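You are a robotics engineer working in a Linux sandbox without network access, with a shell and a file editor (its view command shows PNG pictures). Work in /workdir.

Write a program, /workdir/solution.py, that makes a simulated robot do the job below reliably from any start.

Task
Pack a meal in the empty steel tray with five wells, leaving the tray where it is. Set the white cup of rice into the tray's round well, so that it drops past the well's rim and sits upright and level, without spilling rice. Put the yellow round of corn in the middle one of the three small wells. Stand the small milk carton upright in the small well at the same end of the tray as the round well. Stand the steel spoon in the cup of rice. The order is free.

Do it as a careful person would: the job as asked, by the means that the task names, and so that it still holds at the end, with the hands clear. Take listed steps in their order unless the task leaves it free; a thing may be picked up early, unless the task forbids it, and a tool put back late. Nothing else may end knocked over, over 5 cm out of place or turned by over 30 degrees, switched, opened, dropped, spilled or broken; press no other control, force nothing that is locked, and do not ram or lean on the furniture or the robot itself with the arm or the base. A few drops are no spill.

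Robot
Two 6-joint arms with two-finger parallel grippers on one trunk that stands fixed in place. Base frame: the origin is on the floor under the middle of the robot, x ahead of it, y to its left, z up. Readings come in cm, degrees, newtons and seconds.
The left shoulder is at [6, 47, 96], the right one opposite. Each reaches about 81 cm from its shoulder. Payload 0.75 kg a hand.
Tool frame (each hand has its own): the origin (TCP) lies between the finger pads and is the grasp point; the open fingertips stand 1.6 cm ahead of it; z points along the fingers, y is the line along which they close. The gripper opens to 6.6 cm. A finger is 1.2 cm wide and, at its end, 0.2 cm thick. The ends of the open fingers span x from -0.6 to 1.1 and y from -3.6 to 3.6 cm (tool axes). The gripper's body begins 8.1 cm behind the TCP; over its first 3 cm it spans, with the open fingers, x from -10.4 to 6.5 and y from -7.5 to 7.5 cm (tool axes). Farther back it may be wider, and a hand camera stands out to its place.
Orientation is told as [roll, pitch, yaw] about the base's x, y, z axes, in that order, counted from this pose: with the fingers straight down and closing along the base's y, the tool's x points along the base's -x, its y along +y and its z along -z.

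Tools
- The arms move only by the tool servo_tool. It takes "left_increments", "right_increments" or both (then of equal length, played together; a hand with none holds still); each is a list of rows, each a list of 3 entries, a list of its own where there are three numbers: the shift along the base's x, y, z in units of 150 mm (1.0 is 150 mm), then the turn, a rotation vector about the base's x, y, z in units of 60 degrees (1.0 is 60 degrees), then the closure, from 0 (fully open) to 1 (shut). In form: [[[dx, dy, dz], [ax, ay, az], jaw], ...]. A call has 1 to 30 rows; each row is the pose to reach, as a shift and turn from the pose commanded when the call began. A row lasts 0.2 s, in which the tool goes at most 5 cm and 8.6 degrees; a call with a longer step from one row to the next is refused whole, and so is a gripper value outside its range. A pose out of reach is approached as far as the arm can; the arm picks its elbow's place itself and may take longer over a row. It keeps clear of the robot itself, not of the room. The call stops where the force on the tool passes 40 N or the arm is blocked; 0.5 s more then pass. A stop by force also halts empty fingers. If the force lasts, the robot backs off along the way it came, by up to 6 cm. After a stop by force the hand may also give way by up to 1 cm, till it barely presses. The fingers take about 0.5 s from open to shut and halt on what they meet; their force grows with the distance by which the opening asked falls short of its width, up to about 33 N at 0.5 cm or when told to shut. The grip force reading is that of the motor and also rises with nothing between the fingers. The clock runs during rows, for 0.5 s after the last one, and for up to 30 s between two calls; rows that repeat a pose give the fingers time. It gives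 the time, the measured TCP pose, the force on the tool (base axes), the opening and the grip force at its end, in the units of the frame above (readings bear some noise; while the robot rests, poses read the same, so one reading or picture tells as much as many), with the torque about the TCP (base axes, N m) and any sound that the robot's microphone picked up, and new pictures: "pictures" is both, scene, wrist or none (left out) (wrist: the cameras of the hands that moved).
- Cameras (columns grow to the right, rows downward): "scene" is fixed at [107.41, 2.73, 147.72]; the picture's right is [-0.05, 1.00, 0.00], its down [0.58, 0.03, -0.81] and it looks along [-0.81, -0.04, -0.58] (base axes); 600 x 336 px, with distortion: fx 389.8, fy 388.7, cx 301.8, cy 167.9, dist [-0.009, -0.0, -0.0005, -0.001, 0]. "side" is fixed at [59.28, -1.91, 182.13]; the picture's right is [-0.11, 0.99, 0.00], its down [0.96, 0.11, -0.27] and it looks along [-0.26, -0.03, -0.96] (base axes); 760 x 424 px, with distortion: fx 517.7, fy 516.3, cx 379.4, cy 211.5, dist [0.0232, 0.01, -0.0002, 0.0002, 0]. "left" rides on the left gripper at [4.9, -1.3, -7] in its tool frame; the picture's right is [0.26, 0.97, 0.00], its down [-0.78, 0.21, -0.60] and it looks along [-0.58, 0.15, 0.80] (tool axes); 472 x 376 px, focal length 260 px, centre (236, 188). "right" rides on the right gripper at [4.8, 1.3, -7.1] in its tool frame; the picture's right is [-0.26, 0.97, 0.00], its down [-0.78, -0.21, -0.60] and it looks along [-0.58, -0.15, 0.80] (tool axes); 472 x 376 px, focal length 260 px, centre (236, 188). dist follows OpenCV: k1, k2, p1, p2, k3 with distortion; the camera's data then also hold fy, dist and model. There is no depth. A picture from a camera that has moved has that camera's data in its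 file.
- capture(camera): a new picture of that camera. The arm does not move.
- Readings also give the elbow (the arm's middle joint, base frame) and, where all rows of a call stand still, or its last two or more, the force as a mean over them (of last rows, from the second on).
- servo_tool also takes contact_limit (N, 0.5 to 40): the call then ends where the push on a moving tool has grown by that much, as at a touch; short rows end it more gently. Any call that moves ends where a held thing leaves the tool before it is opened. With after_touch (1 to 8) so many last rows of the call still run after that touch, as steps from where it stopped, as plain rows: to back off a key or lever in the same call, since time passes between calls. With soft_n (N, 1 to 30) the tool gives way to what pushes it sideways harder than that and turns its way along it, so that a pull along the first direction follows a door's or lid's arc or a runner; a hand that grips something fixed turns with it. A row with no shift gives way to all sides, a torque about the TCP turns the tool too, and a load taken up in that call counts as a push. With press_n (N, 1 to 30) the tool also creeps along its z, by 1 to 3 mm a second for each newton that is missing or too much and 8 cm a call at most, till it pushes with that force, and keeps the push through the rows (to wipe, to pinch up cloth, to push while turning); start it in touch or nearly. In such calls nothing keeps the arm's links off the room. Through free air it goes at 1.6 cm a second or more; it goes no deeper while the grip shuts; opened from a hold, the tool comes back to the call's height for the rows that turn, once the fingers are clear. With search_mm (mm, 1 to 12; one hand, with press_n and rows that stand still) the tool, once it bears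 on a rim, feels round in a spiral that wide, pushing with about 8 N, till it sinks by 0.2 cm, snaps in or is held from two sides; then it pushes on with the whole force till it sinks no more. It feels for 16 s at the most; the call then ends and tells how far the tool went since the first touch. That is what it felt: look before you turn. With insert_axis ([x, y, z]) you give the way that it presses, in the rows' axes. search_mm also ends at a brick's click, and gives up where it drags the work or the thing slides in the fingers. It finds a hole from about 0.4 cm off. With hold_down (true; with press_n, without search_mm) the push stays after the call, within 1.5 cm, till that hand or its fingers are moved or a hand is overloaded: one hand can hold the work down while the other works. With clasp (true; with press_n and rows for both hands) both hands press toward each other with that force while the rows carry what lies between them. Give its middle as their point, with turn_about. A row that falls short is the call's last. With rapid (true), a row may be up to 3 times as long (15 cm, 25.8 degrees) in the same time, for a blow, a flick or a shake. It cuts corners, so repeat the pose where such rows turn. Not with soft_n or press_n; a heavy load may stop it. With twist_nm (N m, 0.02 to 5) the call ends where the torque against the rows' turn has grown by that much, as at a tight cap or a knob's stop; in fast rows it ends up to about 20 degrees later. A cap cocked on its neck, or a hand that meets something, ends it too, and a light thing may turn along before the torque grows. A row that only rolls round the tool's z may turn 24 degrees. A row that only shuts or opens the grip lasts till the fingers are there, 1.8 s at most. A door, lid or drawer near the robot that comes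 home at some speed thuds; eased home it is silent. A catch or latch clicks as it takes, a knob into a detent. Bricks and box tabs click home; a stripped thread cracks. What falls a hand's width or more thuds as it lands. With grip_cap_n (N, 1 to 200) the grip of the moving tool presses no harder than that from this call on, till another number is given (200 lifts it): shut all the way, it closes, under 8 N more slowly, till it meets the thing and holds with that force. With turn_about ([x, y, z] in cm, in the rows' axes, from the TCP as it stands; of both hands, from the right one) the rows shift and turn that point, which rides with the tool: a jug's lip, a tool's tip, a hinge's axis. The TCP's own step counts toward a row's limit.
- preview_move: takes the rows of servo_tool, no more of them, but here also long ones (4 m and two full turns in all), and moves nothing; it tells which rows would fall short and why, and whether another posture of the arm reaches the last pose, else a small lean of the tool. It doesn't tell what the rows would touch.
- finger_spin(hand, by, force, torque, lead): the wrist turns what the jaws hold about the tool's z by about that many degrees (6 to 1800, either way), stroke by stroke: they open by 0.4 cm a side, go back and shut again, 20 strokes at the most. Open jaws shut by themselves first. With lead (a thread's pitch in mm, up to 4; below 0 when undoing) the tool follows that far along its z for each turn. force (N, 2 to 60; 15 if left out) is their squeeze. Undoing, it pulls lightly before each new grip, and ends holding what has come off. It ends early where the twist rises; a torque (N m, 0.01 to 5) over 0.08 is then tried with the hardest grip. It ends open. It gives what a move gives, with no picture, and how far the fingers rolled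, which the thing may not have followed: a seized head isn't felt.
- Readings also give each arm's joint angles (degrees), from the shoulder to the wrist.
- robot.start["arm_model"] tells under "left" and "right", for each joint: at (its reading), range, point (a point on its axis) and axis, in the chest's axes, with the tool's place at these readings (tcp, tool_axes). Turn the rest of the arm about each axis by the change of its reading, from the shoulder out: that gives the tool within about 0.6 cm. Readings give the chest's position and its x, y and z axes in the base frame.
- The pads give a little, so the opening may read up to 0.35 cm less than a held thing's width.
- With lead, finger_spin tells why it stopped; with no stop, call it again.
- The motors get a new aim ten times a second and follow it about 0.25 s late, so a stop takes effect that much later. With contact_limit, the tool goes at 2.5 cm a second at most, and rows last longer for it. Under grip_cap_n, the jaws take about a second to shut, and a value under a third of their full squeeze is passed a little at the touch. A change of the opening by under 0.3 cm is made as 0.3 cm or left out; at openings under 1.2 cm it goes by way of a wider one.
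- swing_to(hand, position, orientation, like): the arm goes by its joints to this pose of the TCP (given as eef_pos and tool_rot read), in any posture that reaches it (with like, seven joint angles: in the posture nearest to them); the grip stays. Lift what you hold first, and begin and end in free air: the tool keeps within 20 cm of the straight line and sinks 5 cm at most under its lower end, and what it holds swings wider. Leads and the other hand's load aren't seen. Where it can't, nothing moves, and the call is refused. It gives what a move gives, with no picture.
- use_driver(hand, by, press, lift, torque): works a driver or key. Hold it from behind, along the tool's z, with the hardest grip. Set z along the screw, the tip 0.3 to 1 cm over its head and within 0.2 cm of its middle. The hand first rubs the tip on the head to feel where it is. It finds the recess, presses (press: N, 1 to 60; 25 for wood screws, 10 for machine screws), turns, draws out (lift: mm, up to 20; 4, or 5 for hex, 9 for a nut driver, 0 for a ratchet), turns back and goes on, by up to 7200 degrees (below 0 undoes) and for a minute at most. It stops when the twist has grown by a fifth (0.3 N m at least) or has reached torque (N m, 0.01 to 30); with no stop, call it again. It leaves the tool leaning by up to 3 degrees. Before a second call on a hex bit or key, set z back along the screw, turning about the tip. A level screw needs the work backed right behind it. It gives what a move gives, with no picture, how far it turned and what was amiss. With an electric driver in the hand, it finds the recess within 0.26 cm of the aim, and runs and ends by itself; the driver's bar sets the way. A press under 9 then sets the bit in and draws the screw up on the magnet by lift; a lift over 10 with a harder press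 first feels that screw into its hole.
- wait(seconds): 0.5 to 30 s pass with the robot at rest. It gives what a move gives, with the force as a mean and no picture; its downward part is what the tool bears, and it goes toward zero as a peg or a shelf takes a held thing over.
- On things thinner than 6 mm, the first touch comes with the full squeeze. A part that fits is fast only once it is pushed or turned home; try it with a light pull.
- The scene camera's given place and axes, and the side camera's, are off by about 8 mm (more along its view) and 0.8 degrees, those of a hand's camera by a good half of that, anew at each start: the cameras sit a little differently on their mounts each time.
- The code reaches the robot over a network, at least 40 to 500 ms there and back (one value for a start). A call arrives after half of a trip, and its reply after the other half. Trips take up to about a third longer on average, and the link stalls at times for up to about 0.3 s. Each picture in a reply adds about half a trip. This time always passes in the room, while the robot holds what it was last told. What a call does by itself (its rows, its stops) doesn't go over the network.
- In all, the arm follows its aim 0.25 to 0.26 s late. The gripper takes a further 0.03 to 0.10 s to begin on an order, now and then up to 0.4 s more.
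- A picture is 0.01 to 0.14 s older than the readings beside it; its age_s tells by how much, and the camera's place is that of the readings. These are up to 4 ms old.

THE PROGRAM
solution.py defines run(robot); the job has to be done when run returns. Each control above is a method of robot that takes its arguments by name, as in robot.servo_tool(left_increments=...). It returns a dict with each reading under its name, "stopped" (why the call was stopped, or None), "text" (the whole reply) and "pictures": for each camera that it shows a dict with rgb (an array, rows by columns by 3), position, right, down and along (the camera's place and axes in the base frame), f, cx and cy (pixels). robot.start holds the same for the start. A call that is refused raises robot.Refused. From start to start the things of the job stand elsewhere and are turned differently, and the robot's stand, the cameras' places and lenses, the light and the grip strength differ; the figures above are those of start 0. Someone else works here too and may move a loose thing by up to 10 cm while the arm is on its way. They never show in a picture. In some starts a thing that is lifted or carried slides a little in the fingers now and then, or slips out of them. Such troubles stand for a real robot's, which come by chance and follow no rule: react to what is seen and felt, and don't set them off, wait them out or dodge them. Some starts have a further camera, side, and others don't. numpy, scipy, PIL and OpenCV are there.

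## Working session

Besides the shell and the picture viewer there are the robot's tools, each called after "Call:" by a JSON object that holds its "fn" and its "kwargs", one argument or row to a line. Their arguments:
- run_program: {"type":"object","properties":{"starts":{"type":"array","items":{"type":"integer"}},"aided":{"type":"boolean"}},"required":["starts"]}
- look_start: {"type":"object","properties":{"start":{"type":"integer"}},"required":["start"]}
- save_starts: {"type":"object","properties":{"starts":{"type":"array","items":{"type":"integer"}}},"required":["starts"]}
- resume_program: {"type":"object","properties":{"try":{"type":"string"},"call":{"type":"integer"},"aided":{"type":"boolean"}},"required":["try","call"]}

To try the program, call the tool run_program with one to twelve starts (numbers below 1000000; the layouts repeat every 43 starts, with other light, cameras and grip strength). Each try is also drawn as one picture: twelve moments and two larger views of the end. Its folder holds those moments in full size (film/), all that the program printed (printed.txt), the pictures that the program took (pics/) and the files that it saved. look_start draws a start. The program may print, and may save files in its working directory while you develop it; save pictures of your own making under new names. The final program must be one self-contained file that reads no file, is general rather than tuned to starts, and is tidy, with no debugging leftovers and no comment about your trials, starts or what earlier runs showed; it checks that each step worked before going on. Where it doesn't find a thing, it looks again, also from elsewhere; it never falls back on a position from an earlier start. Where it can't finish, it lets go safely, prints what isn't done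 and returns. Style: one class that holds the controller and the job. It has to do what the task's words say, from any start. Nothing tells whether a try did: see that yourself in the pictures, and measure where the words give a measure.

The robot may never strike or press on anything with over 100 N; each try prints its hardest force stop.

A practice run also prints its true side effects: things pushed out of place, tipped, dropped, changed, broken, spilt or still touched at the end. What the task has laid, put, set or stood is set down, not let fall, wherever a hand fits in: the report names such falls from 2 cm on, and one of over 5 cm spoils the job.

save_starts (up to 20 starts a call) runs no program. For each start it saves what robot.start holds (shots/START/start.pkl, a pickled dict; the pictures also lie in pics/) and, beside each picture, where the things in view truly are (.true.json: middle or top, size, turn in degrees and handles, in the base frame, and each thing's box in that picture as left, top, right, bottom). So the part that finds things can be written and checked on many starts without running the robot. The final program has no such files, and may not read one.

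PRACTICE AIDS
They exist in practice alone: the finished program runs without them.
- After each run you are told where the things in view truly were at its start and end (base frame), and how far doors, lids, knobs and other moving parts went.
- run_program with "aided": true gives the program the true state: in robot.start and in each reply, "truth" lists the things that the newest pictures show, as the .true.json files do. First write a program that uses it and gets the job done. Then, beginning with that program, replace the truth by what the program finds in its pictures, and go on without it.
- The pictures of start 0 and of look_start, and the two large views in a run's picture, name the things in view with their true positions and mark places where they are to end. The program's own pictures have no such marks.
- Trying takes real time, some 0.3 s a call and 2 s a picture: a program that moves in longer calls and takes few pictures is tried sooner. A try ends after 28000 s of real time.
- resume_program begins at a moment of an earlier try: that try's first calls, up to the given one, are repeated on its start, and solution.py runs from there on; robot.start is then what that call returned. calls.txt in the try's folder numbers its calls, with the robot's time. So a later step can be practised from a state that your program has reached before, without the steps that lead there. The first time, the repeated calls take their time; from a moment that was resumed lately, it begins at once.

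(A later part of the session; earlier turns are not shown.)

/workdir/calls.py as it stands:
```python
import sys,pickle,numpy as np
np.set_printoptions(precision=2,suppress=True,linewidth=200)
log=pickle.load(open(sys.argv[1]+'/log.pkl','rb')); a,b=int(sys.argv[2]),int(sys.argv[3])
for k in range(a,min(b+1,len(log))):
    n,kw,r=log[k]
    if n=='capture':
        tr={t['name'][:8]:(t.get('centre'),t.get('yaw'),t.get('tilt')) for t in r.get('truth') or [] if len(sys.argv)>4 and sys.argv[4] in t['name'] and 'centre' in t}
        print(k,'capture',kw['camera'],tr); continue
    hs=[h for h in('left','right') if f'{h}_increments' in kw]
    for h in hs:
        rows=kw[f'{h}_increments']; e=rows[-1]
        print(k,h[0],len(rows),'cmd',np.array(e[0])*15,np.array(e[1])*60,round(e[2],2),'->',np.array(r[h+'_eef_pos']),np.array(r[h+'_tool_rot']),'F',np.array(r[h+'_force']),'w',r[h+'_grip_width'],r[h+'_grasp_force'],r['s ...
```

```bash
cd /workdir && python calls.py runs/018_start30 66 80 rice | cut -c1-230; python calls.py runs/018_start30 130 141 rice | cut -c1-230; python - <<'E'
import pickle
log=pickle.load(open('/workdir/runs/018_start30/log.pkl','rb'))
for k in (70,71,132): print(log[k][2]['text'][:900]); print()
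log=pickle.load(open('/workdir/runs/018_start28/log.pkl','rb'))
for k in (65,68): print(log[k][2]['text'][:900]); print()
E
ls runs/018_start30/film
```

```text
66 r 5 cmd [ 0.05 -0.07 -1.9 ] [ 0.15  0.01 -0.11] 0.3 -> [ 44.15 -23.29  92.18] [-1.  -1.2 -0.8] F [3.9 2.6 5.4] w 4.59 0.2  
67 r 2 cmd [ 0.   -0.1  -0.11] [-0.02  0.33 -0.13] 0.3 -> [ 44.05 -23.38  91.89] [-1.  -0.9 -1. ] F [-1.8 -0.2  4.3] w 4.59 0.0  
68 r 2 cmd [ 0.1  -0.02  0.18] [-0.03  0.03  0.07] 0.3 -> [ 44.04 -23.49  91.87] [-1.1 -0.7 -1.2] F [-8.4 -4.3 -0.9] w 4.59 0.0  
69 r 3 cmd [0. 0. 0.] [0. 0. 0.] 1.0 -> [ 44.08 -23.53  91.87] [-1.1 -0.7 -1.2] F [-4.3 -2.1  1.3] w 1.59 22.0  
70 r 10 cmd [0. 0. 9.] [0. 0. 0.] 1.0 -> [ 44.19 -23.44  99.29] [-2.3  1.2 -1.2] F [0.9 0.7 1.1] w 0.0 21.2 stopped in row 10 (right hand): the held thing left the tool; the commanded pose is now the measured one 
71 r 3 cmd [0. 0. 0.] [0. 0. 0.] 0.76 -> [ 44.2  -23.44  99.29] [-2.3  1.2 -1.2] F [ 0.7 -0.4  1.2] w 1.59 0.1  
72 r 6 cmd [0.   0.   3.24] [0. 0. 0.] 0.76 -> [ 44.17 -23.44 102.06] [-2.6  1.6 -1.3] F [-9.8 -5.8 -8.7] w 1.59 0.0  
73 r 3 cmd [0. 0. 0.] [0. 0. 0.] 0.0 -> [ 44.17 -23.44 102.45] [-2.6  1.6 -1.3] F [-11.7  -6.7  -7.9] w 6.59 0.0  
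74 r 11 cmd [-17.02  -9.58  10.95] [ 1.32 -0.71 49.48] 0.0 -> [ 27.42 -32.88 113.88] [-0.4  0.4 48. ] F [9.2 6.5 9.8] w 6.59 0.0  
75 capture scene {'rice mea': ([44.1, -27.6, 88.5], -152.0, 0)}
76 r 23 cmd [17.21 12.41 -5.27] [-19.3   -6.03 129.26] 0.0 -> [ 44.45 -20.6  108.68] [  1.5  14.5 178.8] F [3.5 2.1 6.3] w 6.59 0.0  
77 capture right {'rice mea': ([44.1, -27.6, 88.5], -152.0, 0)}
78 r 25 cmd [-10.49   5.33  -1.55] [  36.2   -14.63 -153.94] 0.0 -> [ 34.21 -14.91 106.15] [-14.2  -7.4  20. ] F [11.2 14.8  6.3] w 6.59 0.1  
79 r 3 cmd [-0.28  0.15 -1.23] [ 0.71 -0.93 -4.65] 0.0 -> [ 33.83 -14.91 104.89] [-14.4  -8.3  15.3] F [12.3 15.5  6.2] w 6.59 0.1  
80 capture right {'rice mea': ([44.1, -27.6, 88.5], -152.0, 0)}
130 r 5 cmd [-0.03 -0.01 -2.19] [-0.05  0.02  0.22] 0.3 -> [ 44.01 -32.35  92.05] [  1.    0.6 178.9] F [3.2 1.  7.1] w 4.59 0.0  
131 r 3 cmd [0. 0. 0.] [0. 0. 0.] 1.0 -> [ 44.03 -32.44  91.85] [  1.3   0.5 179.1] F [1.8 0.1 6.9] w 1.63 23.0  
132 r 10 cmd [0. 0. 9.] [0. 0. 0.] 1.0 -> [ 43.98 -32.39  99.33] [  2.1  -1.5 178.8] F [-3.2 -2.5 -3.2] w 0.0 20.5 stopped in row 10 (right hand): the held thing left the tool; the commanded pose is now the measured one 
133 r 3 cmd [0. 0. 0.] [0. 0. 0.] 0.76 -> [ 43.99 -32.39  99.34] [  2.1  -1.4 178.8] F [-3.7 -1.8 -3.2] w 1.59 0.1  
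134 r 6 cmd [0.   0.   3.19] [0. 0. 0.] 0.76 -> [ 43.96 -32.38 101.83] [  2.5  -2.3 178.7] F [-5.3 -2.5 -8.2] w 1.59 0.2  
135 r 3 cmd [0. 0. 0.] [0. 0. 0.] 0.0 -> [ 43.94 -32.31 101.95] [  2.3  -2.4 178.8] F [-6.8 -2.8 -7.4] w 6.59 0.0  
136 r 23 cmd [-16.79  -0.62  10.98] [  -0.03   -4.78 -130.52] 0.0 -> [ 27.59 -32.79 113.69] [-1.6  2.7 48.3] F [ 9.9  5.8 10.4] w 6.59 0.1  
137 capture scene {'rice mea': ([45.2, -36.0, 88.5], -140.0, 0)}
138 r 10 cmd [15.26  2.7  -5.46] [-10.44   4.17  40.03] 0.0 -> [ 42.46 -30.16 108.68] [-1.5 12.2 88.3] F [3.5 3.4 7.4] w 6.59 0.1  
139 capture right {'rice mea': ([45.2, -36.0, 88.5], -140.0, 0)}
140 r 15 cmd [-8.41  6.26 -2.62] [  8.42 -23.69 -72.08] 0.0 -> [ 34.24 -23.85 105.07] [-15.2  -6.2  14.9] F [11.8 12.1  6.1] w 6.59 0.0  
141 capture right {'rice mea': ([45.2, -36.0, 88.5], -140.0, 0)}
t: 157.3
left_eef_pos: [26.55, 32.95, 114.25]
left_tool_rot: [-3.8, 0.9, -48.3]
left_force: [1.0, -2.5, 1.7]
left_ft_torque: [0.1, -0.05, 0.02]
left_grip_width: 6.59
left_grasp_force: 0.1
left_joint angles: [31.6, -17.7, 0.0, 92.6, 3.5, 107.1, -15.7]
left_elbow: [3.1, 48.8, 126.38]
right_eef_pos: [44.19, -23.44, 99.29]
right_tool_rot: [-2.3, 1.2, -1.2]
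right_force: [0.9, 0.7, 1.1]
right_ft_torque: [-0.15, 0.21, 0.02]
right_grip_width: 0.0
right_grasp_force: 21.2
right_joint angles: [32.2, 19.9, 0.0, 75.7, -1.3, 86.7, 33.5]
right_elbow: [19.4, -38.6, 122.21]
right joints allow a turn about the tool's z of: [140.0, -200.0]
chest position: [-0.0, 0.0, 96.0]
chest axes: [[1.0, 0.0, 0.0], [0.0, 1.0, 0.0], [0.0, 0.0, 1.0]]
stopped in row 10 (right hand): the held thing left the tool; the commanded pose is now the measured one

t: 158.7
left_eef_pos: [26.55, 32.96, 114.24]
left_tool_rot: [-3.8, 0.9, -48.3]
left_force: [0.4, -3.2, 2.6]
left_mean force: [0.61, -2.15, 1.98]
left_ft_torque: [0.12, -0.03, 0.05]
left_grip_width: 6.59
left_grasp_force: 0.1
left_joint angles: [31.6, -17.7, 0.0, 92.6, 3.6, 107.1, -15.7]
left_elbow: [3.1, 48.8, 126.38]
right_eef_pos: [44.2, -23.44, 99.29]
right_tool_rot: [-2.3, 1.2, -1.2]
right_force: [0.7, -0.4, 1.2]
right_mean force: [0.5, 0.69, 0.89]
right_ft_torque: [-0.13, 0.21, 0.03]
right_grip_width: 1.59
right_grasp_force: 0.1
right_joint angles: [32.2, 19.9, 0.0, 75.7, -1.3, 86.7, 33.5]
right_elbow: [19.4, -38.6, 122.21]
right joints allow a turn about the tool's z of: [140.0, -200.0]
chest position: [-0.0, 0.0, 96.0]
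chest axes: [[1.0, 0.0, 0.0], [0.0, 1.0, 0.0], [0.0, 0.0, 1.0]]

t: 286.0
left_eef_pos: [26.58, 32.97, 113.63]
left_tool_rot: [-4.1, 0.9, -48.0]
left_force: [-2.2, 0.0, -0.9]
left_ft_torque: [0.1, -0.09, 0.05]
left_grip_width: 6.55
left_grasp_force: 0.0
left_joint angles: [31.3, -17.8, 0.0, 94.0, 3.8, 105.9, -15.7]
left_elbow: [3.01, 48.81, 126.39]
right_eef_pos: [43.98, -32.39, 99.33]
right_tool_rot: [2.1, -1.5, 178.8]
right_force: [-3.2, -2.5, -3.2]
right_ft_torque: [0.16, -0.12, 0.01]
right_grip_width: 0.0
right_grasp_force: 20.5
right_joint angles: [21.7, 11.6, 0.0, 87.9, -1.4, 82.7, -157.0]
right_elbow: [17.01, -42.61, 124.21]
right joints allow a turn about the tool's z of: [330.0, -10.0]
chest position: [-0.0, 0.0, 96.0]
chest axes: [[1.0, 0.0, 0.0], [0.0, 1.0, 0.0], [0.0, 0.0, 1.0]]
stopped in row 10 (right hand): the held thing left the tool; the commanded pose is now the measured one

t: 144.1
left_eef_pos: [26.74, 33.26, 114.08]
left_tool_rot: [-2.3, 1.4, -46.2]
left_force: [4.2, -2.7, 1.7]
left_ft_torque: [0.02, 0.08, 0.05]
left_grip_width: 6.59
left_grasp_force: 0.0
left_joint angles: [32.0, -17.8, 0.0, 93.0, 2.0, 106.7, -13.7]
left_elbow: [2.99, 48.79, 126.4]
right_eef_pos: [58.05, -26.75, 98.41]
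right_tool_rot: [2.6, 21.7, -175.6]
right_force: [1.3, 1.5, -9.6]
right_ft_torque: [0.01, -0.28, 0.06]
right_grip_width: 1.34
right_grasp_force: 19.9
right_joint angles: [24.8, 27.9, 0.0, 67.5, -10.9, 65.4, -156.2]
right_elbow: [23.51, -38.91, 119.7]
right joints allow a turn about the tool's z of: [330.0, -10.0]
chest position: [0.01, 0.01, 95.99]
chest axes: [[1.0, 0.0, 0.0], [0.0, 1.0, 0.0], [0.0, 0.0, 1.0]]

t: 148.9
left_eef_pos: [26.73, 33.26, 114.1]
left_tool_rot: [-2.3, 1.3, -46.2]
left_force: [-2.3, 1.2, -4.1]
left_ft_torque: [-0.23, -0.18, -0.01]
left_grip_width: 6.59
left_grasp_force: 0.0
left_joint angles: [32.0, -17.8, 0.0, 93.0, 2.0, 106.7, -13.6]
left_elbow: [3.0, 48.9, 126.4]
right_eef_pos: [52.6, -9.22, 101.46]
right_tool_rot: [-4.0, 25.6, -177.3]
right_force: [10.1, 10.4, 5.7]
right_ft_torque: [-0.14, 0.3, -0.02]
right_grip_width: 0.0
right_grasp_force: 14.3
right_joint angles: [43.4, 36.2, 0.0, 48.5, -13.8, 73.2, -138.8]
right_elbow: [22.39, -31.5, 116.7]
right joints allow a turn about the tool's z of: [310.0, -30.0]
chest position: [0.01, 0.01, 95.99]
chest axes: [[1.0, 0.0, 0.0], [0.0, 1.0, 0.0], [0.0, 0.0, 1.0]]
stopped in row 14 (right hand): the held thing left the tool; the commanded pose is now the measured one

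00_0s.png
01_39s.png
02_64s.png
03_101s.png
04_123s.png
05_177s.png
06_215s.png
07_297s.png
08_335s.png
09_419s.png
10_448s.png
11_487s.png
```

```bash
cd /workdir; ls; wc -l src/*.py meal.py; cat solution.py; cat build.sh; cat devrun.py
```

```text
__pycache__
build.sh
calls.py
cam.py
cap.py
crops.py
devrun.py
dv.py
ed.py
err.pkl
fit.py
harness.py
lib.py
m2.py
meal.py
mont.py
mount.pkl
moves.py
pics
rep.py
runs
shots
show.sh
sil.py
sol_dev.py
solution.py
src
start0
summ.py
t1.py
t10.py
t11.py
t12.py
t13.py
t14.py
t15.py
t16.py
t17.py
t18.py
t19.py
t2.py
t20.py
t21.py
t22.py
t23.py
t24.py
t25.py
t26.py
t27.py
t28.py
t29.py
t3.py
t30.py
t31.py
t32.py
t33.py
t34.py
t35.py
t36.py
t37.py
t38.py
t39.py
t4.py
t5.py
t6.py
t7.py
t8.py
t9.py
track.py
v
   215 src/1_geometry.py
   150 src/2_shapes.py
   204 src/3_pictures.py
   377 src/4_control.py
   209 src/5_job.py
   151 src/6_plan.py
   254 src/7_act.py
  1560 meal.py
  3120 total
import sys; sys.path.insert(0,'/workdir')
import harness, devrun
def run(robot): harness.record(robot,devrun.job,drop=('side',))
cd /workdir; cat src/*.py > meal.py
"""development: the program with a log"""
import meal, harness, time, sys, pickle, numpy as np
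from meal import *
np.set_printoptions(precision=2,suppress=True,linewidth=170)
KEY={'cup':'rice measuring cup','corn':'corn round','carton':'small plain milk carton','spoon':'tasting spoon','tray':'steel meal tray'}
def fmt(m,name,x):
    if isinstance(x,Record):
        return f"{x.hand} m{x.margin:.2f} pick{x.pick[:3,3]} t{angle_from_up(-x.pick[:3,2]):.0f} put{x.put[:3,3]} t{angle_from_up(-x.put[:3,2]):.0f} e{x.early} {'RELAY' if x.spot is not None else ''}"
    if isinstance(x,np.ndarray) and x.shape==(4,4):
        c=carry(x,np.array([[0,0,{'cup':3.5,'corn':1.8,'carton':4.75,'spoon':0.3,'tray':2.3}[name]]]))[0]
        s=f"{c} y{yaw_of(x):.0f} t{angle_from_up(x[:3,2]):.0f}"
        t=m.robot.truth.get(KEY[name])
        if t: s+=f" TRUE d{c-t['centre']} y{t['yaw']:.0f} t{t.get('tilt')}"
        return s
    if isinstance(x,(float,np.floating)): return f'{x:.2f}'
    return str(x)
class Logged(MealPacker):
    def log(s,tag,name,*what):
        print(f"[{getattr(s.robot,'k',None) if isinstance(s.robot,harness.Replay) else len(s.robot.log)-1} t{s.readings['t']:.0f}]",tag,name,*[fmt(s,name,x) for x in what],flush=True)
    out=None
    def dump(s,kind,name,pose,views,**kw):
        if s.out is None: s.out=[]
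        s.out.append(dict(kind=kind,k=s.robot.k if isinstance(s.robot,harness.Replay) else len(s.robot.log)-1,name=name,pose=pose,poses=dict(s.poses),station=s.station,views=[slim(v) for v in views],truth=s.robot.truth.get(KEY[name]),
            all_truth=dict(s.robot.truth),tools={h:s.tool(h) for h in HANDS},held=dict(s.held),**kw))
    def fit_thing(s,name,guess,views,spread):
        f=super().fit_thing(name,guess,views,spread)
        if sys._getframe(1).f_code.co_name=='adjust': s.dump('adjust',name,f[0],views,prior=guess)
        return f
    def fit_settled(s,name,views):
        f=super().fit_settled(name,views); s.dump('settled',name,f[0],views); return f
    def fit_load(s,n,tool,pose,views):
        f=super().fit_load(n,tool,pose,views); s.dump("load",n,f[0],views,prior=pose,tool=tool,lik=f[1]); return f
    def search(s,name,views,within=True):
        f=super().search(name,views,within)
        if within is True: s.dump('search',name,f[0],views)
        return f
def slim(v):
    if not hasattr(v,'png'): v.png=cv2.imencode('.png',(v.rgb*255+.5).astype(np.uint8))[1]
    return dict(name=v.name,rgb=v.png,pose=v.pose,focal=v.focal,centre=v.centre,lens=v.lens,free=np.packbits(v.free>0.5))
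def finish(m):
    t=time.process_time()
    try: m.pack()
    finally: pickle.dump(m.out,open('looks.pkl','wb'))
    print('cpu',round(time.process_time()-t),'t',m.readings['t'])
def job(r): finish(Logged(r))

class Fooled(Logged):
    """believes things elsewhere, as if someone had moved them"""
    done=None; modes=()
    def fool(s,name):
        rng=np.random.default_rng(int(abs(s.poses[name][0,3])*1000))
        for _ in range(100):
            a=rng.uniform(0,6.28); d=rng.uniform(3,10); p=stepped(s.poses[name],(d*np.cos(a),d*np.sin(a),0,0,0,rng.uniform(-20,20)))
            pts=carry(p,hull_points(name))
            if s.distance(pts,(name,'counter')).min()>2 and p[0,3]>s.station[0]+COUNTER_FRONT+2:
                print('FOOL',name,step_between(s.poses[name],p)); s.poses[name]=p; return
    def choose_plan(s,names):
        s.done=s.done or set()
        if 'move' in s.modes and names[0] not in s.done: s.done.add(names[0]); s.fool(names[0])
        return super().choose_plan(names)
    def hover(s,hand,spot):
        name=s.held[hand][0]
        if 'tray' in s.modes and spot is None and ('tray',name) not in s.done:
            s.done.add(('tray',name)); T=s.poses['tray']; rng=np.random.default_rng(int(T[0,3]*1000))
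            a=rng.uniform(1.5,4.7); d=rng.uniform(2,8); N=stepped(T,(d*np.cos(a),d*np.sin(a),0,0,0,rng.uniform(-15,15))); D=N@inverse(T)
            print('FOOL tray',step_between(T,N))
            for n in [n for n in THINGS if s.in_place(n)]+['tray']: s.poses[n]=D@s.poses[n]
            s.tray_found_at=D@s.tray_found_at
        return super().hover(hand,spot)
def fooled(modes):
    def job(r):
        m=Fooled(r); m.modes=modes; finish(m)
    return job
```

```bash
cd /workdir; cat src/4_control.py src/5_job.py
```

```text
# ---------------------------------------------------------------- the robot and the job

class Setback(Exception):
    """A step did not work out; the job goes on from a fresh look."""


# Unknowns of the calibration, six to a block, with the spread that each has at first.
UNKNOWNS = {"tray": (2, 2, 0.01, 0.01, 0.01, 3),
            "scene": (1, 1, 1, 0.7, 0.7, 0.7), "side": (1, 1, 1, 0.7, 0.7, 0.7),
            **{(hand, "joints"): (1.1, 1.1, 1.1, 2, 2.5, 2) for hand in HANDS},
            **{(hand, "mount"): (0.4, 0.4, 0.4, 0.4, 0.4, 0.4) for hand in HANDS},
            **{(name, "play"): (0.1, 0.1, 0.1, 0.2, 0.2, 0.2) for name in HANDS},
            **{(name, "play"): (0.1, 0.1, 0.1, 0.05, 0.05, 0.05) for name in ("scene", "side")}}
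BLOCK = {key: slice(6 * i, 6 * i + 6) for i, key in enumerate(UNKNOWNS)}
SPREAD = np.concatenate(list(UNKNOWNS.values()))

COLOURS = {"corn": "yellow", "carton": "blue"}
WELL_OF = {"corn": "middle", "cup": "round", "carton": "corner"}

# How far a thing may be from a guess of its pose, as spreads of shift and turn.
ON_COUNTER = (0.6, 0.6, 0.05, 0.1, 0.1, 5)
CLOSE_UP = (0.7, 0.7, 0.25, 0.3, 0.3, 5)
LOOSE = (0.8, 0.8, 0.5, 5, 5, 6)
# Likenesses from which a thing is taken as seen: where it was expected, and anywhere.
CONFIRMED, FOUND = 0.28, 0.38

# How each thing is held: the opening on the way there, the squeeze, the usual width and the
# widths that tell of a sound grip, how much wider the fingers go to let go, how far it may
# slide and turn in them (tool axes), and the larger sinks and swings that are looked for.
GRIP = {"corn": Record(approach=OPENING, force=5, width=4.8, least=4.0, most=5.2, release=0.7,
                       slide=(0.3, 0.1, 0.3, 1, 3, 1), sinks=(1,), swings=()),
        "cup": Record(approach=4.6, force=25, width=1.5, least=0.8, most=2.3, release=1.6,
                      slide=(0.4, 0.3, 0.5, 4, 5, 4), sinks=(), swings=(15, 30, 45, 60)),
        "carton": Record(approach=OPENING, force=6, width=4.0, least=2.7, most=4.4, release=1.6,
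                         slide=(0.3, 0.1, 0.3, 1, 3, 1), sinks=(1, 2), swings=(-15, 15, -30, 30, -50, 50)),
        "spoon": Record(approach=2.8, force=25, width=1.1, least=0.45, most=1.7, release=1.8,
                        slide=(0.5, 0.1, 0.3, 1, 6, 2), sinks=(1.5,), swings=(-18, 18, -36, 36))}
CUP_PINCH = 4.5                         # from the cup's axis
PARKED = {hand: shift(27, -33 * MIRROR[hand], 114) @ pointing(50 * MIRROR[hand], 0) for hand in HANDS}
LOOK_DISTANCE = 10.0
LIFT = 7.0
SPOON_LEAN, SPOON_FOOT = 20.0, 0.8
TURN_COST = 0.0005                      # to a plan's score, for each degree that the hand turns
BLOCKED = 18.0                          # N upward on a sinking tool, more than friction makes
MOST_TRIES = 9                          # for each thing
MOST_STEPS = 70


class MealPacker:
    def __init__(self, robot):
        self.robot = robot
        self.readings = dict(robot.start)
        pictures = robot.start["pictures"]
        self.fixed_cameras = [name for name in ("scene", "side") if name in pictures]
        self.mount = {h: inverse(self.read_pose(h)) @ camera_pose(pictures[h]) for h in HANDS}
        self.blank_view = {h: make_view(h, pictures[h]) for h in HANDS}      # in the tool frame
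        for hand, view in self.blank_view.items():
            view.pose = self.mount[hand]
            for side in (-1, 1):
                cover(view, finger_points(OPENING, side), 10)
        self.aim = {h: self.read_pose(h) for h in HANDS}
        self.closure = {h: 1 - self.width(h) / OPENING for h in HANDS}
        self.state = np.zeros(len(SPREAD))
        self.covariance = np.diag(SPREAD ** 2)
        self.tray_found_at = None
        self.usual_tray_fit = 0.0   # in the fixed cameras
        self.station = None         # the near corner of the cup sealer's foot
        self.poses = {}             # where the things are, as far as that is known
        self.last_seen = {}         # where the things were that have to be found again
        self.parked = set()
        self.held = {}              # hand: (name, the thing's pose in the tool frame)
        self.unchecked = None       # (hand, name) from letting go till the result is seen
        self.surveys = 0
        self.tries = dict.fromkeys(THINGS, 0)
        self.failed_picks = {name: [] for name in THINGS}       # tool poses

    # ------------------------------------------------------------ readings

    def read_pose(self, hand):
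        roll, pitch, yaw = self.readings[f"{hand}_tool_rot"]
        return (shift(*self.readings[f"{hand}_eef_pos"])
                @ spin("z", yaw) @ spin("y", pitch) @ spin("x", roll) @ POINTING_DOWN)

    def joints(self, hand):
        return np.delete(np.array(self.readings[f"{hand}_joint angles"], float), 2)

    def width(self, hand):
        return self.readings[f"{hand}_grip_width"]

    def corrected(self, hand, read, joints, state):
        """Where a tool truly is that reads this pose at these joint angles."""
        true = forward(hand, joints + state[..., BLOCK[hand, "joints"]])[2]
        return stepped(true @ inverse(forward(hand, joints)[2]) @ read, state[..., BLOCK[hand, "play"]])

    def tool(self, hand):
        return self.corrected(hand, self.read_pose(hand), self.joints(hand), self.state)

    # ------------------------------------------------------------ calibration

    def tray_pose(self, state):
        return stepped(self.tray_found_at, state[..., BLOCK["tray"]])

    def view_tool(self, view, state):
        return self.corrected(view.name, view.given @ inverse(self.mount[view.name]), view.joints, state)

    def view_pose(self, view, state):
        if view.name not in HANDS:
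            return stepped(view.given, state[..., BLOCK[view.name]] + state[..., BLOCK[view.name, "play"]])
        error = shift(*FINGERTIP) @ pose_of(state[..., BLOCK[view.name, "mount"]]) @ shift(*-FINGERTIP)
        return self.view_tool(view, state) @ error @ self.mount[view.name]

    def forget(self, key):
        part = BLOCK[key]
        self.state[part] = 0
        self.covariance[part] = self.covariance[:, part] = 0
        self.covariance[part, part] = np.diag(SPREAD[part] ** 2)

    def loosen_tray(self):
        """Allows for a nudge that the tray may have had."""
        self.covariance[BLOCK["tray"], BLOCK["tray"]] += np.diag(np.square((0.2, 0.2, 0, 0, 0, 0.6)))

    def calibrate(self, view, edge, pose_at, least):
        """Kalman update from a thing of known pose in the view; tells how well its edges fit."""
        states = self.state + 0.01 * np.vstack([np.zeros(len(SPREAD)), np.eye(len(SPREAD))])
        cameras, things = self.view_pose(view, states), pose_at(states)
        view.pose, pose = cameras[0], things[0]
        slope = step_between(pose, view.pose @ inverse(cameras[1:]) @ things[1:]).T / 0.01
        spread = slope @ self.covariance @ slope.T + 1e-6 * np.eye(6)
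        size = np.sqrt(np.linalg.eigvalsh(spread[:3, :3])[-1])
        slack = np.clip(size / 4, 0.1, 0.5)
        steps = scatter(2 * spread, 4000 if size > 0.8 else 600)
        support, in_sight = np.mean(edge_support(view, stepped(pose, steps), edge[::2], slack), -1)
        if in_sight[0] < (0.35 if size > 0.8 else 0.15):
            return 0.0
        fits = [fit_edges([(view, edge)], pose, spread, (slack, slack / 2, 0.06, 0.04), steps[k])
                for k in np.argsort(-support)[:5 if size > 0.8 else 2]]
        support, in_sight = np.mean(edge_support(view, stepped(pose, np.array([f[0] for f in fits])), edge, 0.08), -1)
        step, left = fits[support.argmax()]
        quality = support.max() / max(in_sight[support.argmax()], 0.1)
        if quality > least and step @ np.linalg.solve(spread, step) < 36:
            gain = self.covariance @ slope.T @ np.linalg.inv(spread)
            self.state = self.state + gain @ step
            self.covariance = self.covariance - gain @ (spread - left) @ gain.T
            view.pose = self.view_pose(view, self.state)
        return quality

    def place_view(self, view, fingers=False):
        """Sets the view's camera pose, as well as the open fingers and the tray in it allow."""
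        self.forget((view.name, "play"))
        free = view.free
        if fingers and view.name in HANDS:
            view.free = np.ones_like(free)
            self.calibrate(view, finger_edges(OPENING), lambda states: self.view_tool(view, states), 0.4)
        if self.tray_found_at is not None:
            view.free = free.copy()
            loads = [(name, self.tool(hand) @ in_hand) for hand, (name, in_hand) in self.held.items()]
            for name, pose in loads + list(self.poses.items()):
                if name in ("cup", "carton"):
                    cover(view, carry(pose, hull_points(name)), 2)
            view.tray_fit = self.calibrate(view, TRAY_EDGES, self.tray_pose, 0.3)
            self.poses["tray"] = self.tray_pose(self.state)
        view.free = free

    def recalibrate(self, views):
        """Goes over the views once more, from the present estimate and with none of its certainty."""
        estimate, self.covariance = self.state.copy(), np.diag(SPREAD ** 2)
        for view in views:
            self.place_view(view, True)
        self.state = self.state - self.covariance @ (estimate / SPREAD ** 2)
        for view in views:
            self.place_view(view)

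    def take_view(self, name, fingers=False):
        view = make_view(name, self.robot.capture(camera=name)["pictures"][name])
        if name in HANDS:
            view.joints = self.joints(name)
        view.pose = self.view_pose(view, self.state)
        self.cover_robot(view)
        self.place_view(view, fingers)
        return view

    def cover_robot(self, view):
        for hand in HANDS:
            tool = self.tool(hand)
            for side in (-1, 1):
                cover(view, carry(tool, finger_points(self.width(hand), side)), 4)
            if hand != view.name:
                for part in HAND_PARTS:
                    cover(view, carry(tool, part), 5)
                elbow, wrist, _ = forward(hand, self.joints(hand))
                cube = block(*[(-3.5, 3.5)] * 3)
                for a, b in ((SHOULDER[hand], elbow[:3, 3]), (elbow[:3, 3], wrist[:3, 3])):
                    cover(view, np.vstack([a + cube, b + cube]), 3)

    # ------------------------------------------------------------ free room

    @contextmanager
    def supposing(self, name, pose):
        """Has a thing at another pose, or off the map if that is None, for the time of a with block."""
        actual = self.poses
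        self.poses = {key: value for key, value in {**actual, name: pose}.items() if value is not None}
        yield
        self.poses = actual

    def distance(self, points, skip=()):
        """From points to the nearest of the counter, its fixtures and the things on it."""
        flat = points.reshape(-1, 3)
        nearest = np.full(len(flat), 99.0) if "counter" in skip else flat[:, 2] - COUNTER
        if self.station is None:
            nearest = np.minimum(nearest - 11, box_distance(flat, (50, -70, 0), (200, -28, 130)))
        else:
            for low, high in FIXTURES + self.station:
                near = np.flatnonzero(((flat > low - 9) & (flat < high + 9)).all(1))
                nearest[near] = np.minimum(nearest[near], box_distance(flat[near], low, high))
        for name, pose in {**self.last_seen, **self.poses}.items():
            if name not in skip:
                near = np.flatnonzero(abs(flat - pose[:3, 3]).max(1) < (26 if name == "tray" else 16))
                nearest[near] = np.minimum(nearest[near], distance_to(name, carry(inverse(pose), flat[near])))
        return nearest.reshape(points.shape[:-1])

    def body_room(self, hand, tools):
        """Room around the gripper's body and the forearm, with the other hand parked."""
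        elbow, wrist, _ = forward(hand, joints_for(hand, tools)[0])
        arm = elbow[:, None, :3, 3] + np.linspace(0.4, 1, 5)[:, None] * (wrist - elbow)[:, None, :3, 3]
        points = np.concatenate([carry(tools, np.vstack(HAND_PARTS)), arm], 1)
        to_other = box_distance(carry(inverse(PARKED[other_hand(hand)]), points), (-12, -9, -26), (8, 9, 3))
        room = np.minimum(self.distance(points), to_other)
        room[:, -arm.shape[1]:] -= 4.5
        return room.min(1)

    def finger_room(self, tools, width, skip=()):
        points = np.vstack([finger_points(width, side) for side in (-1, 1)])
        return self.distance(carry(tools, points), skip).min(1)

    def room(self, hand, tools):
        """Room around the hand as it is now, with what it holds."""
        room = np.minimum(self.body_room(hand, tools), self.finger_room(tools, self.width(hand)))
        if hand in self.held:
            name, in_hand = self.held[hand]
            room = np.minimum(room, self.distance(carry(tools @ in_hand, hull_points(name))).min(1))
        return room

    # ------------------------------------------------------------ motion

    def servo(self, hand, aims, **options):
        """Plays the aims as rows. Tells why the robot stopped short, if it did."""
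        for first in range(0, len(aims), 25):
            part = aims[first:first + 25]
            rows = [[(s[:3] / 15).tolist(), (s[3:] / 60).tolist(), self.closure[hand]]
                    for s in step_between(self.aim[hand], part)]
            reply = self.robot.servo_tool(**{f"{hand}_increments": rows}, **options)
            self.readings.update(reply)
            if reply["stopped"]:
                self.aim[hand] = self.read_pose(hand)
                return reply["stopped"]
            self.aim[hand] = part[-1]
        return None

    def play(self, hand, path, pace):
        """Follows a finely sampled path at up to pace cm a row."""
        for _ in range(3):
            stop = self.servo(hand, paced(path, pace))
            if not stop:
                return
            self.log("stop", hand, stop[:90], self.joints(hand))
            # Only in a stretched arm can the joints' friction alone read as a force that stops it.
            if "force" not in stop or self.joints(hand)[2] > 62:
                break
            nearest = norm(step_between(self.aim[hand], path) * (1, 1, 1, 0.3, 0.3, 0.3)).argmin()
            path = np.concatenate([self.aim[hand][None], path[nearest:]])
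        raise Setback(f"the {hand} arm {stop.split(';')[0]}")

    def route(self, hand, start, goal, level):
        """Tool poses from start to goal over what is in the way. level: only turn about the vertical."""
        def leg(a, b, count):
            share = np.linspace(0, 1, count)[:, None]
            if level:
                tools = stepped(a, share * step_between(a, b))
            else:
                qa, qb = joints_for(hand, a)[0], joints_for(hand, b)[0]
                tools = forward(hand, qa + share * (qb - qa))[2]
            tools[:, :3, 3] = wrist_point(a) + share * (wrist_point(b) - wrist_point(a)) + HAND * tools[:, :3, 2]
< truncated lines 283-320 >
... def creep(self, hand, goal, tries=1, within=0.15):
        """A short straight move by what is missing to the goal, made again while it falls short.

        Tells whether the way was free: False where the tool has come down on something.
        """
        for attempt in range(tries):
            missing = step_between(self.tool(hand), goal)
            if attempt and max(norm(missing[:3]), norm(missing[3:]) / 12) < within * max(1, attempt - 1):
                break
            path = stepped(self.aim[hand], np.linspace(0, 1, 12)[:, None] * missing)
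            self.play(hand, self.within_reach(hand, path), 1.5)
            if self.readings[f"{hand}_force"][2] > BLOCKED:
                return False
        return True

    def touch_down(self, hand, direction, seconds):
        """Lets the tool sink along a direction till it, or what it holds, bears lightly on something."""
        before = self.read_pose(hand)
        stop = self.servo(hand, np.array([self.aim[hand]] * round(seconds / 0.2)),
                          press_n=3, insert_axis=direction.tolist())
        if not stop:
            self.aim[hand] = stepped(self.aim[hand], step_between(before, self.read_pose(hand)))

    def grip(self, hand, opening, force=200):
        self.closure[hand] = float(np.clip(1 - opening / OPENING, 0, 1))
        for _ in range(3):
            if not self.servo(hand, np.array([self.aim[hand]] * 3), grip_cap_n=force):
                break

    def rise(self, hand, height=LIFT + 2):
        self.creep(hand, self.above(hand, self.tool(hand), height))

    def above(self, hand, tools, height=LIFT):
        """Poses above these, drawn in toward the shoulder where the arm is too short for them."""
        return self.within_reach(hand, lifted(tools, height), 1.9)

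    def vantage(self, hand, points, distance, direction):
        """A free tool pose whose camera sees the points from about that far, along about that direction."""
        tools = pointing(*grid(np.arange(-180, 180, 15), (-20, -10, 0, 15, 30, 45), np.arange(-180, 180, 30)))
        sight = tools[:, :3, :3] @ self.mount[hand][:3, :3] @ (0, -0.25, 0.97)
        tools[:, :3, 3] = points.mean(0) - distance * sight - tools[:, :3, :3] @ self.mount[hand][:3, 3]
        joints, spare = joints_for(hand, tools)
        blank = self.blank_view[hand]
        seen = sample(blank.free, project(blank, carry(inverse(tools), points))[0]).mean(1)
        score = (sight @ direction / norm(direction) + 0.7 * seen + 0.02 * np.minimum(spare, 5)
                 - 0.0003 * abs(joints - self.joints(hand)).sum(1))
        order = [k for k in np.argsort(-score) if spare[k] > 2.5 and sight[k, 2] < -0.45][:60]
        if order:
            for tool in tools[order][self.room(hand, tools[order]) > 3][:5]:
                if self.route(hand, self.tool(hand), tool, False)[1] > 0.5:
                    return tool
        return None

    def park(self, hand):
        if hand not in self.parked:
            self.travel(hand, PARKED[hand])
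            self.parked.add(hand)

    # ------------------------------------------------------------ finding the tray and the fixtures

    def find_tray(self, views, yaws):
        """Takes the place on which the views agree most."""
        found = np.array([peak for view in views for peak in peaks(
            match_map(edge_map(view, COUNTER + TRAY_DECK)[0], TRAY_EDGES, yaws, 0.3), yaws, 1, 3)])
        alike = (norm(found[:, None, :2] - found[:, :2]) < 6) & (abs(wrap(found[:, None, 2] - found[:, 2])) < 15)
        x, y, yaw, _ = found[(alike @ found[:, 3] ** 2 + found[:, 3] ** 2).argmax()]
        self.tray_found_at = standing(x, y, yaw)
        self.forget("tray")
        for view in views:
            self.place_view(view)

    def fixed_views(self):
        """New views of the fixed cameras. If the tray has left its place in them, it is found anew."""
        state, covariance, tray = self.state.copy(), self.covariance.copy(), self.poses["tray"]
        packed = [name for name in THINGS if self.in_place(name)]
        views = [self.take_view(name) for name in self.fixed_cameras]
        if np.mean([view.tray_fit for view in views]) < 0.8 * self.usual_tray_fit:
            self.state, self.covariance = state, covariance
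            self.find_tray(views, yaw_of(tray) + np.arange(-40, 41, 5))
            self.log("tray anew", "tray", self.poses["tray"], step_between(tray, self.poses["tray"]))
            for name in packed:
                self.poses[name] = self.poses["tray"] @ inverse(tray) @ self.poses[name]
        return views

    def find_station(self, views):
        """Slides the orange sealer's shape over the counter till it fills the orange in the views."""
        shape = np.vstack([block(*(np.linspace(a + 0.5, b - 0.5, n) for a, b, n in zip(low, high, (6, 6, 2))))
                           for low, high in SEALER])
        corners = block(np.arange(35, 70), np.arange(-55, -12), [COUNTER])
        score = sum(sample((2 * colour_mask(view, "orange") - 1) * view.free,
                           project(view, corners[:, None] + shape)[0]).mean(1) for view in views)
        self.station = corners[score.argmax()]

    # ------------------------------------------------------------ finding the things

    def unhidden(self, view, points, name):
        """Which points the view sees past the tray, the fixtures and the other things."""
        toward = view.pose[:3, 3] - points
        reach = np.minimum(np.geomspace(0.5, 45, 26)[:, None], norm(toward))
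        rays = points + reach[..., None] * toward / norm(toward)[:, None]
        return self.distance(rays, (name, "spoon")).min(0) > -0.15

    def sights(self, name, pose, views):
        """(view, the thing's edges that can show in it) for the views that see it at this pose."""
        pairs = []
        for view in views:
            edge = own_edges(name, carry(inverse(pose), view.pose[None, :3, 3])[0])
            points = carry(pose, edge[:, :3])
            if sample(view.free, project(view, points)[0]).sum() > 8:
                edge = edge[self.unhidden(view, points, name)]
                if len(edge) > 8:
                    pairs.append((view, edge))
        return pairs

    def likeness(self, name, pose, views):
        """How well the views bear out the thing at this pose: near 1 if they all show it, 0 if none."""
        agreeing, seen, coloured, shown = np.zeros(2), np.zeros(2), 1.0, 2.0
        for view, edge in self.sights(name, pose, views):
            support, in_sight = edge_support(view, pose, edge, 0.1)
            parts = np.array([first_part(name, edge), ~first_part(name, edge)])
            agreeing += parts @ support
            seen += parts @ in_sight
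            if name in COLOURS:
                points = carry(pose, coloured_points(name, carry(inverse(pose), view.pose[None, :3, 3])[0]))
                if len(points):
                    pixels = project(view, points)[0]
                    weight = sample(view.free, pixels) * self.unhidden(view, points, name)
                    coloured += sample(colour_mask(view, COLOURS[name]), pixels) @ weight
                    shown += weight.sum()
        weight = seen / (seen + 20) + 1e-6
        share = np.maximum(agreeing / (seen + 10), 0.01)
        shape = (share ** (weight / weight.sum())).prod() * min(1.0, 0.75 + weight.min())
        # The carton's blue foot is often in the dark, so its colour counts for little.
        return shape * np.interp(coloured / shown, (0, 0.5), (0.85 * (name == "carton"), 1))

    def fit_thing(self, name, guess, views, spread):
        """The thing's pose near a guess, and its likeness there.

        spread: six spreads of a step as for stepped, or rows of such steps that it may have made.
        """
        spread = np.diag(spread) if np.ndim(spread) == 1 else spread
        covariance = spread.T @ spread
        sights = self.sights(name, guess, views)
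        if not sights:
            return guess, 0.0
        steps = scatter(covariance, 600)
        slack = np.clip(np.sqrt(covariance.diagonal()[:3].max()) / 4, 0.1, 0.3)
        support = sum(edge_support(view, stepped(guess, steps), edge, slack)[0].sum(1) for view, edge in sights)
        step = steps[support.argmax()]
        for slacks in ((slack, 0.1), (0.06, 0.04)):
            step = fit_edges(self.sights(name, stepped(guess, step), views), guess, covariance, slacks, step)[0]
        pose = stepped(guess, step)
        return pose, self.likeness(name, pose, views)

    def colour_map(self, colour, views, z):
        """For each cell of the counter, how much the views agree on a colour at height z."""
        votes, seen = 0.0, 0.5
        for view in views:
            pixels = project(view, map_points(COUNTER + z))[0]
            votes = votes + sample(colour_mask(view, colour) * view.free, pixels)
            seen = seen + sample(view.free, pixels)
        return cv2.GaussianBlur(votes / seen, (0, 0), 1.2 / CELL)

    def guesses(self, name, views, within):
        """Likely poses of a thing that stands as it should, in the cells of the map that within marks."""
        height, edge, yaws = {"cup": (CUP_HEIGHT, CUP_EDGES, [0]),
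                              "corn": (CORN_HEIGHT, CORN_EDGES, [0]),
                              "carton": (CARTON[2], CARTON_EDGES[CARTON_EDGES[:, 2] == CARTON[2]], range(0, 180, 10)),
                              "spoon": (0.55, SPOON_EDGES, range(0, 360, 4))}[name]
        maps = [edge_map(view, COUNTER + height) for view in views]
        field = sum(edges for edges, _ in maps) / (sum(free for _, free in maps) + 1)[..., None]
        part = first_part(name, edge)
        first, second = (match_map(field, edges, yaws, 0.2) for edges in (edge[part], edge[~part]))
        scores = (first + second + 2 * np.minimum(first, second)) / 4
        if name in COLOURS:
            scores += self.colour_map(COLOURS[name], views, 2.0)
        else:
            scores -= 0.25 * self.colour_map("any", views, height)
        skip = (*THINGS, "tray") if name in self.last_seen and name != "spoon" else THINGS
        free = (self.distance(map_points(COUNTER + 1), skip) > 0.5) & (MAP_X > self.station[0] + COUNTER_FRONT - 1)
        scores[:, ~(free & within)] = -1
        return [standing(x, y, yaw) for x, y, yaw, _ in peaks(scores, yaws, 8 if name == "spoon" else 4, 2.5)]

    def fallen_guesses(self, name, views):
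        """Likely poses of the corn or the carton on its side, near where its colour shows."""
        x, y, _, _ = peaks(self.colour_map(COLOURS[name], views, 3.0)[None], [0], 1, 0)[0]
        near = np.arange(-2.5, 2.6, 0.5)
        dx, dy, yaw, face = grid(near, near, np.arange(0, 360, 10), (0, 90) if name == "carton" else (0,))
        height = CORN_RADIUS if name == "corn" else np.where(face, CARTON[0], CARTON[1]) / 2
        poses = standing(x + dx, y + dy, yaw, COUNTER + height) @ spin("x", 90) @ spin("z", face) @ shift(z=-1.8)
        edge = CARTON_EDGES if name == "carton" else CORN_EDGES
        support = sum(edge_support(view, poses, edge[::2], 0.25)[0].sum(1) for view in views)
        return list(poses[np.argsort(-support)[:6]])

    def search(self, name, views, within=True):
        """The likeliest pose of a thing in the views, and its likeness."""
        guesses = self.guesses(name, views, within)
        fits = [self.fit_thing(name, guess, views, ON_COUNTER) for guess in guesses]
        if name in self.last_seen:
            fits.append(self.fit_thing(name, self.last_seen[name], views, LOOSE))
            if name in COLOURS:
                fits += [self.fit_thing(name, guess, views, CLOSE_UP) for guess in self.fallen_guesses(name, views)]
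            if name == "spoon" and self.in_place("cup"):
                fits.append(self.fit_standing_spoon(views))
        return likeliest(fits)

    def believe(self, name, fit, least):
        """Puts a thing on the map if its likeness is good enough, and else takes it off."""
        pose, likeness = fit
        self.log("believe" if likeness > least else "doubt", name, pose, likeness)
        if likeness > least:
            self.poses[name] = pose
            self.last_seen.pop(name, None)
        elif name in self.poses:
            self.last_seen[name] = self.poses.pop(name)
        return likeness > least

    def locate(self, name):
        """Looks for a thing around where it was last seen, then all over the counter."""
        if name in self.last_seen:
            x, y = self.last_seen[name][:2, 3]
            around = block(x + np.linspace(-10, 10, 5), y + np.linspace(-10, 10, 5), [COUNTER + 2])
            hand = min(HANDS, key=lambda hand: abs(SHOULDER[hand][1] - y))
            for each in HANDS:
                self.park(each)
            views = self.fixed_views()
            for direction in (DOWN, (0.6, 0, -1), (0, 0.7 * MIRROR[hand], -1), (0, -0.5 * MIRROR[hand], -1)):
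                views += self.look_from(hand, around, 30, direction)
                if len(views) > len(self.fixed_cameras) + 1 and self.believe(name, self.search(name, views), FOUND):
                    return
        self.tries[name] += 3 * (self.surveys > 0)
        views = self.survey()
        for each in THINGS:
            if each not in self.poses:
                self.believe(each, self.search(each, views), FOUND if self.surveys == 1 else CONFIRMED)

    def look_from(self, hand, points, distance, direction, fingers=False):
        tool = self.vantage(hand, points, distance, np.asarray(direction, float))
        if tool is None:
            return []
        self.travel(hand, tool)
        return [self.take_view(hand, fingers)]

    def survey(self):
        """Views of the tray and the counter from all cameras, each time from somewhat elsewhere."""
        aside = np.array((0, (0, 0.5, -0.5)[self.surveys % 3], 0))
        for hand in HANDS:
            self.grip(hand, OPENING)
            self.park(hand)
        views = [self.take_view(name, True) for name in (*self.fixed_cameras, *HANDS)]
        self.find_tray(views, np.arange(0, 360, 5))
        self.find_station(views)
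        for hand in HANDS:
            m = MIRROR[hand]
            tray = carry(self.poses["tray"], TRAY_EDGES[::10, :3])
            front = self.station[0] + COUNTER_FRONT
            strip = block(front + np.array([2, 8, 14]), -m * np.arange(-12, 25, 4), [COUNTER])
            side = block(front + np.arange(2, 31, 7), -m * np.arange(10, 41, 6), [COUNTER + 3])
            for points, distance, direction in ((tray, 32, (0, 0, -1)), (tray, 32, (0.2, m, -1)),
                                                (strip, 32, aside + (0.3, 0, -1)), (side, 34, aside + DOWN)):
                views += self.look_from(hand, points, distance, direction, True)
            self.park(hand)
        self.recalibrate(views)
        self.usual_tray_fit = np.mean([view.tray_fit for view in views if view.name not in HANDS])
        self.surveys += 1
        return views
```

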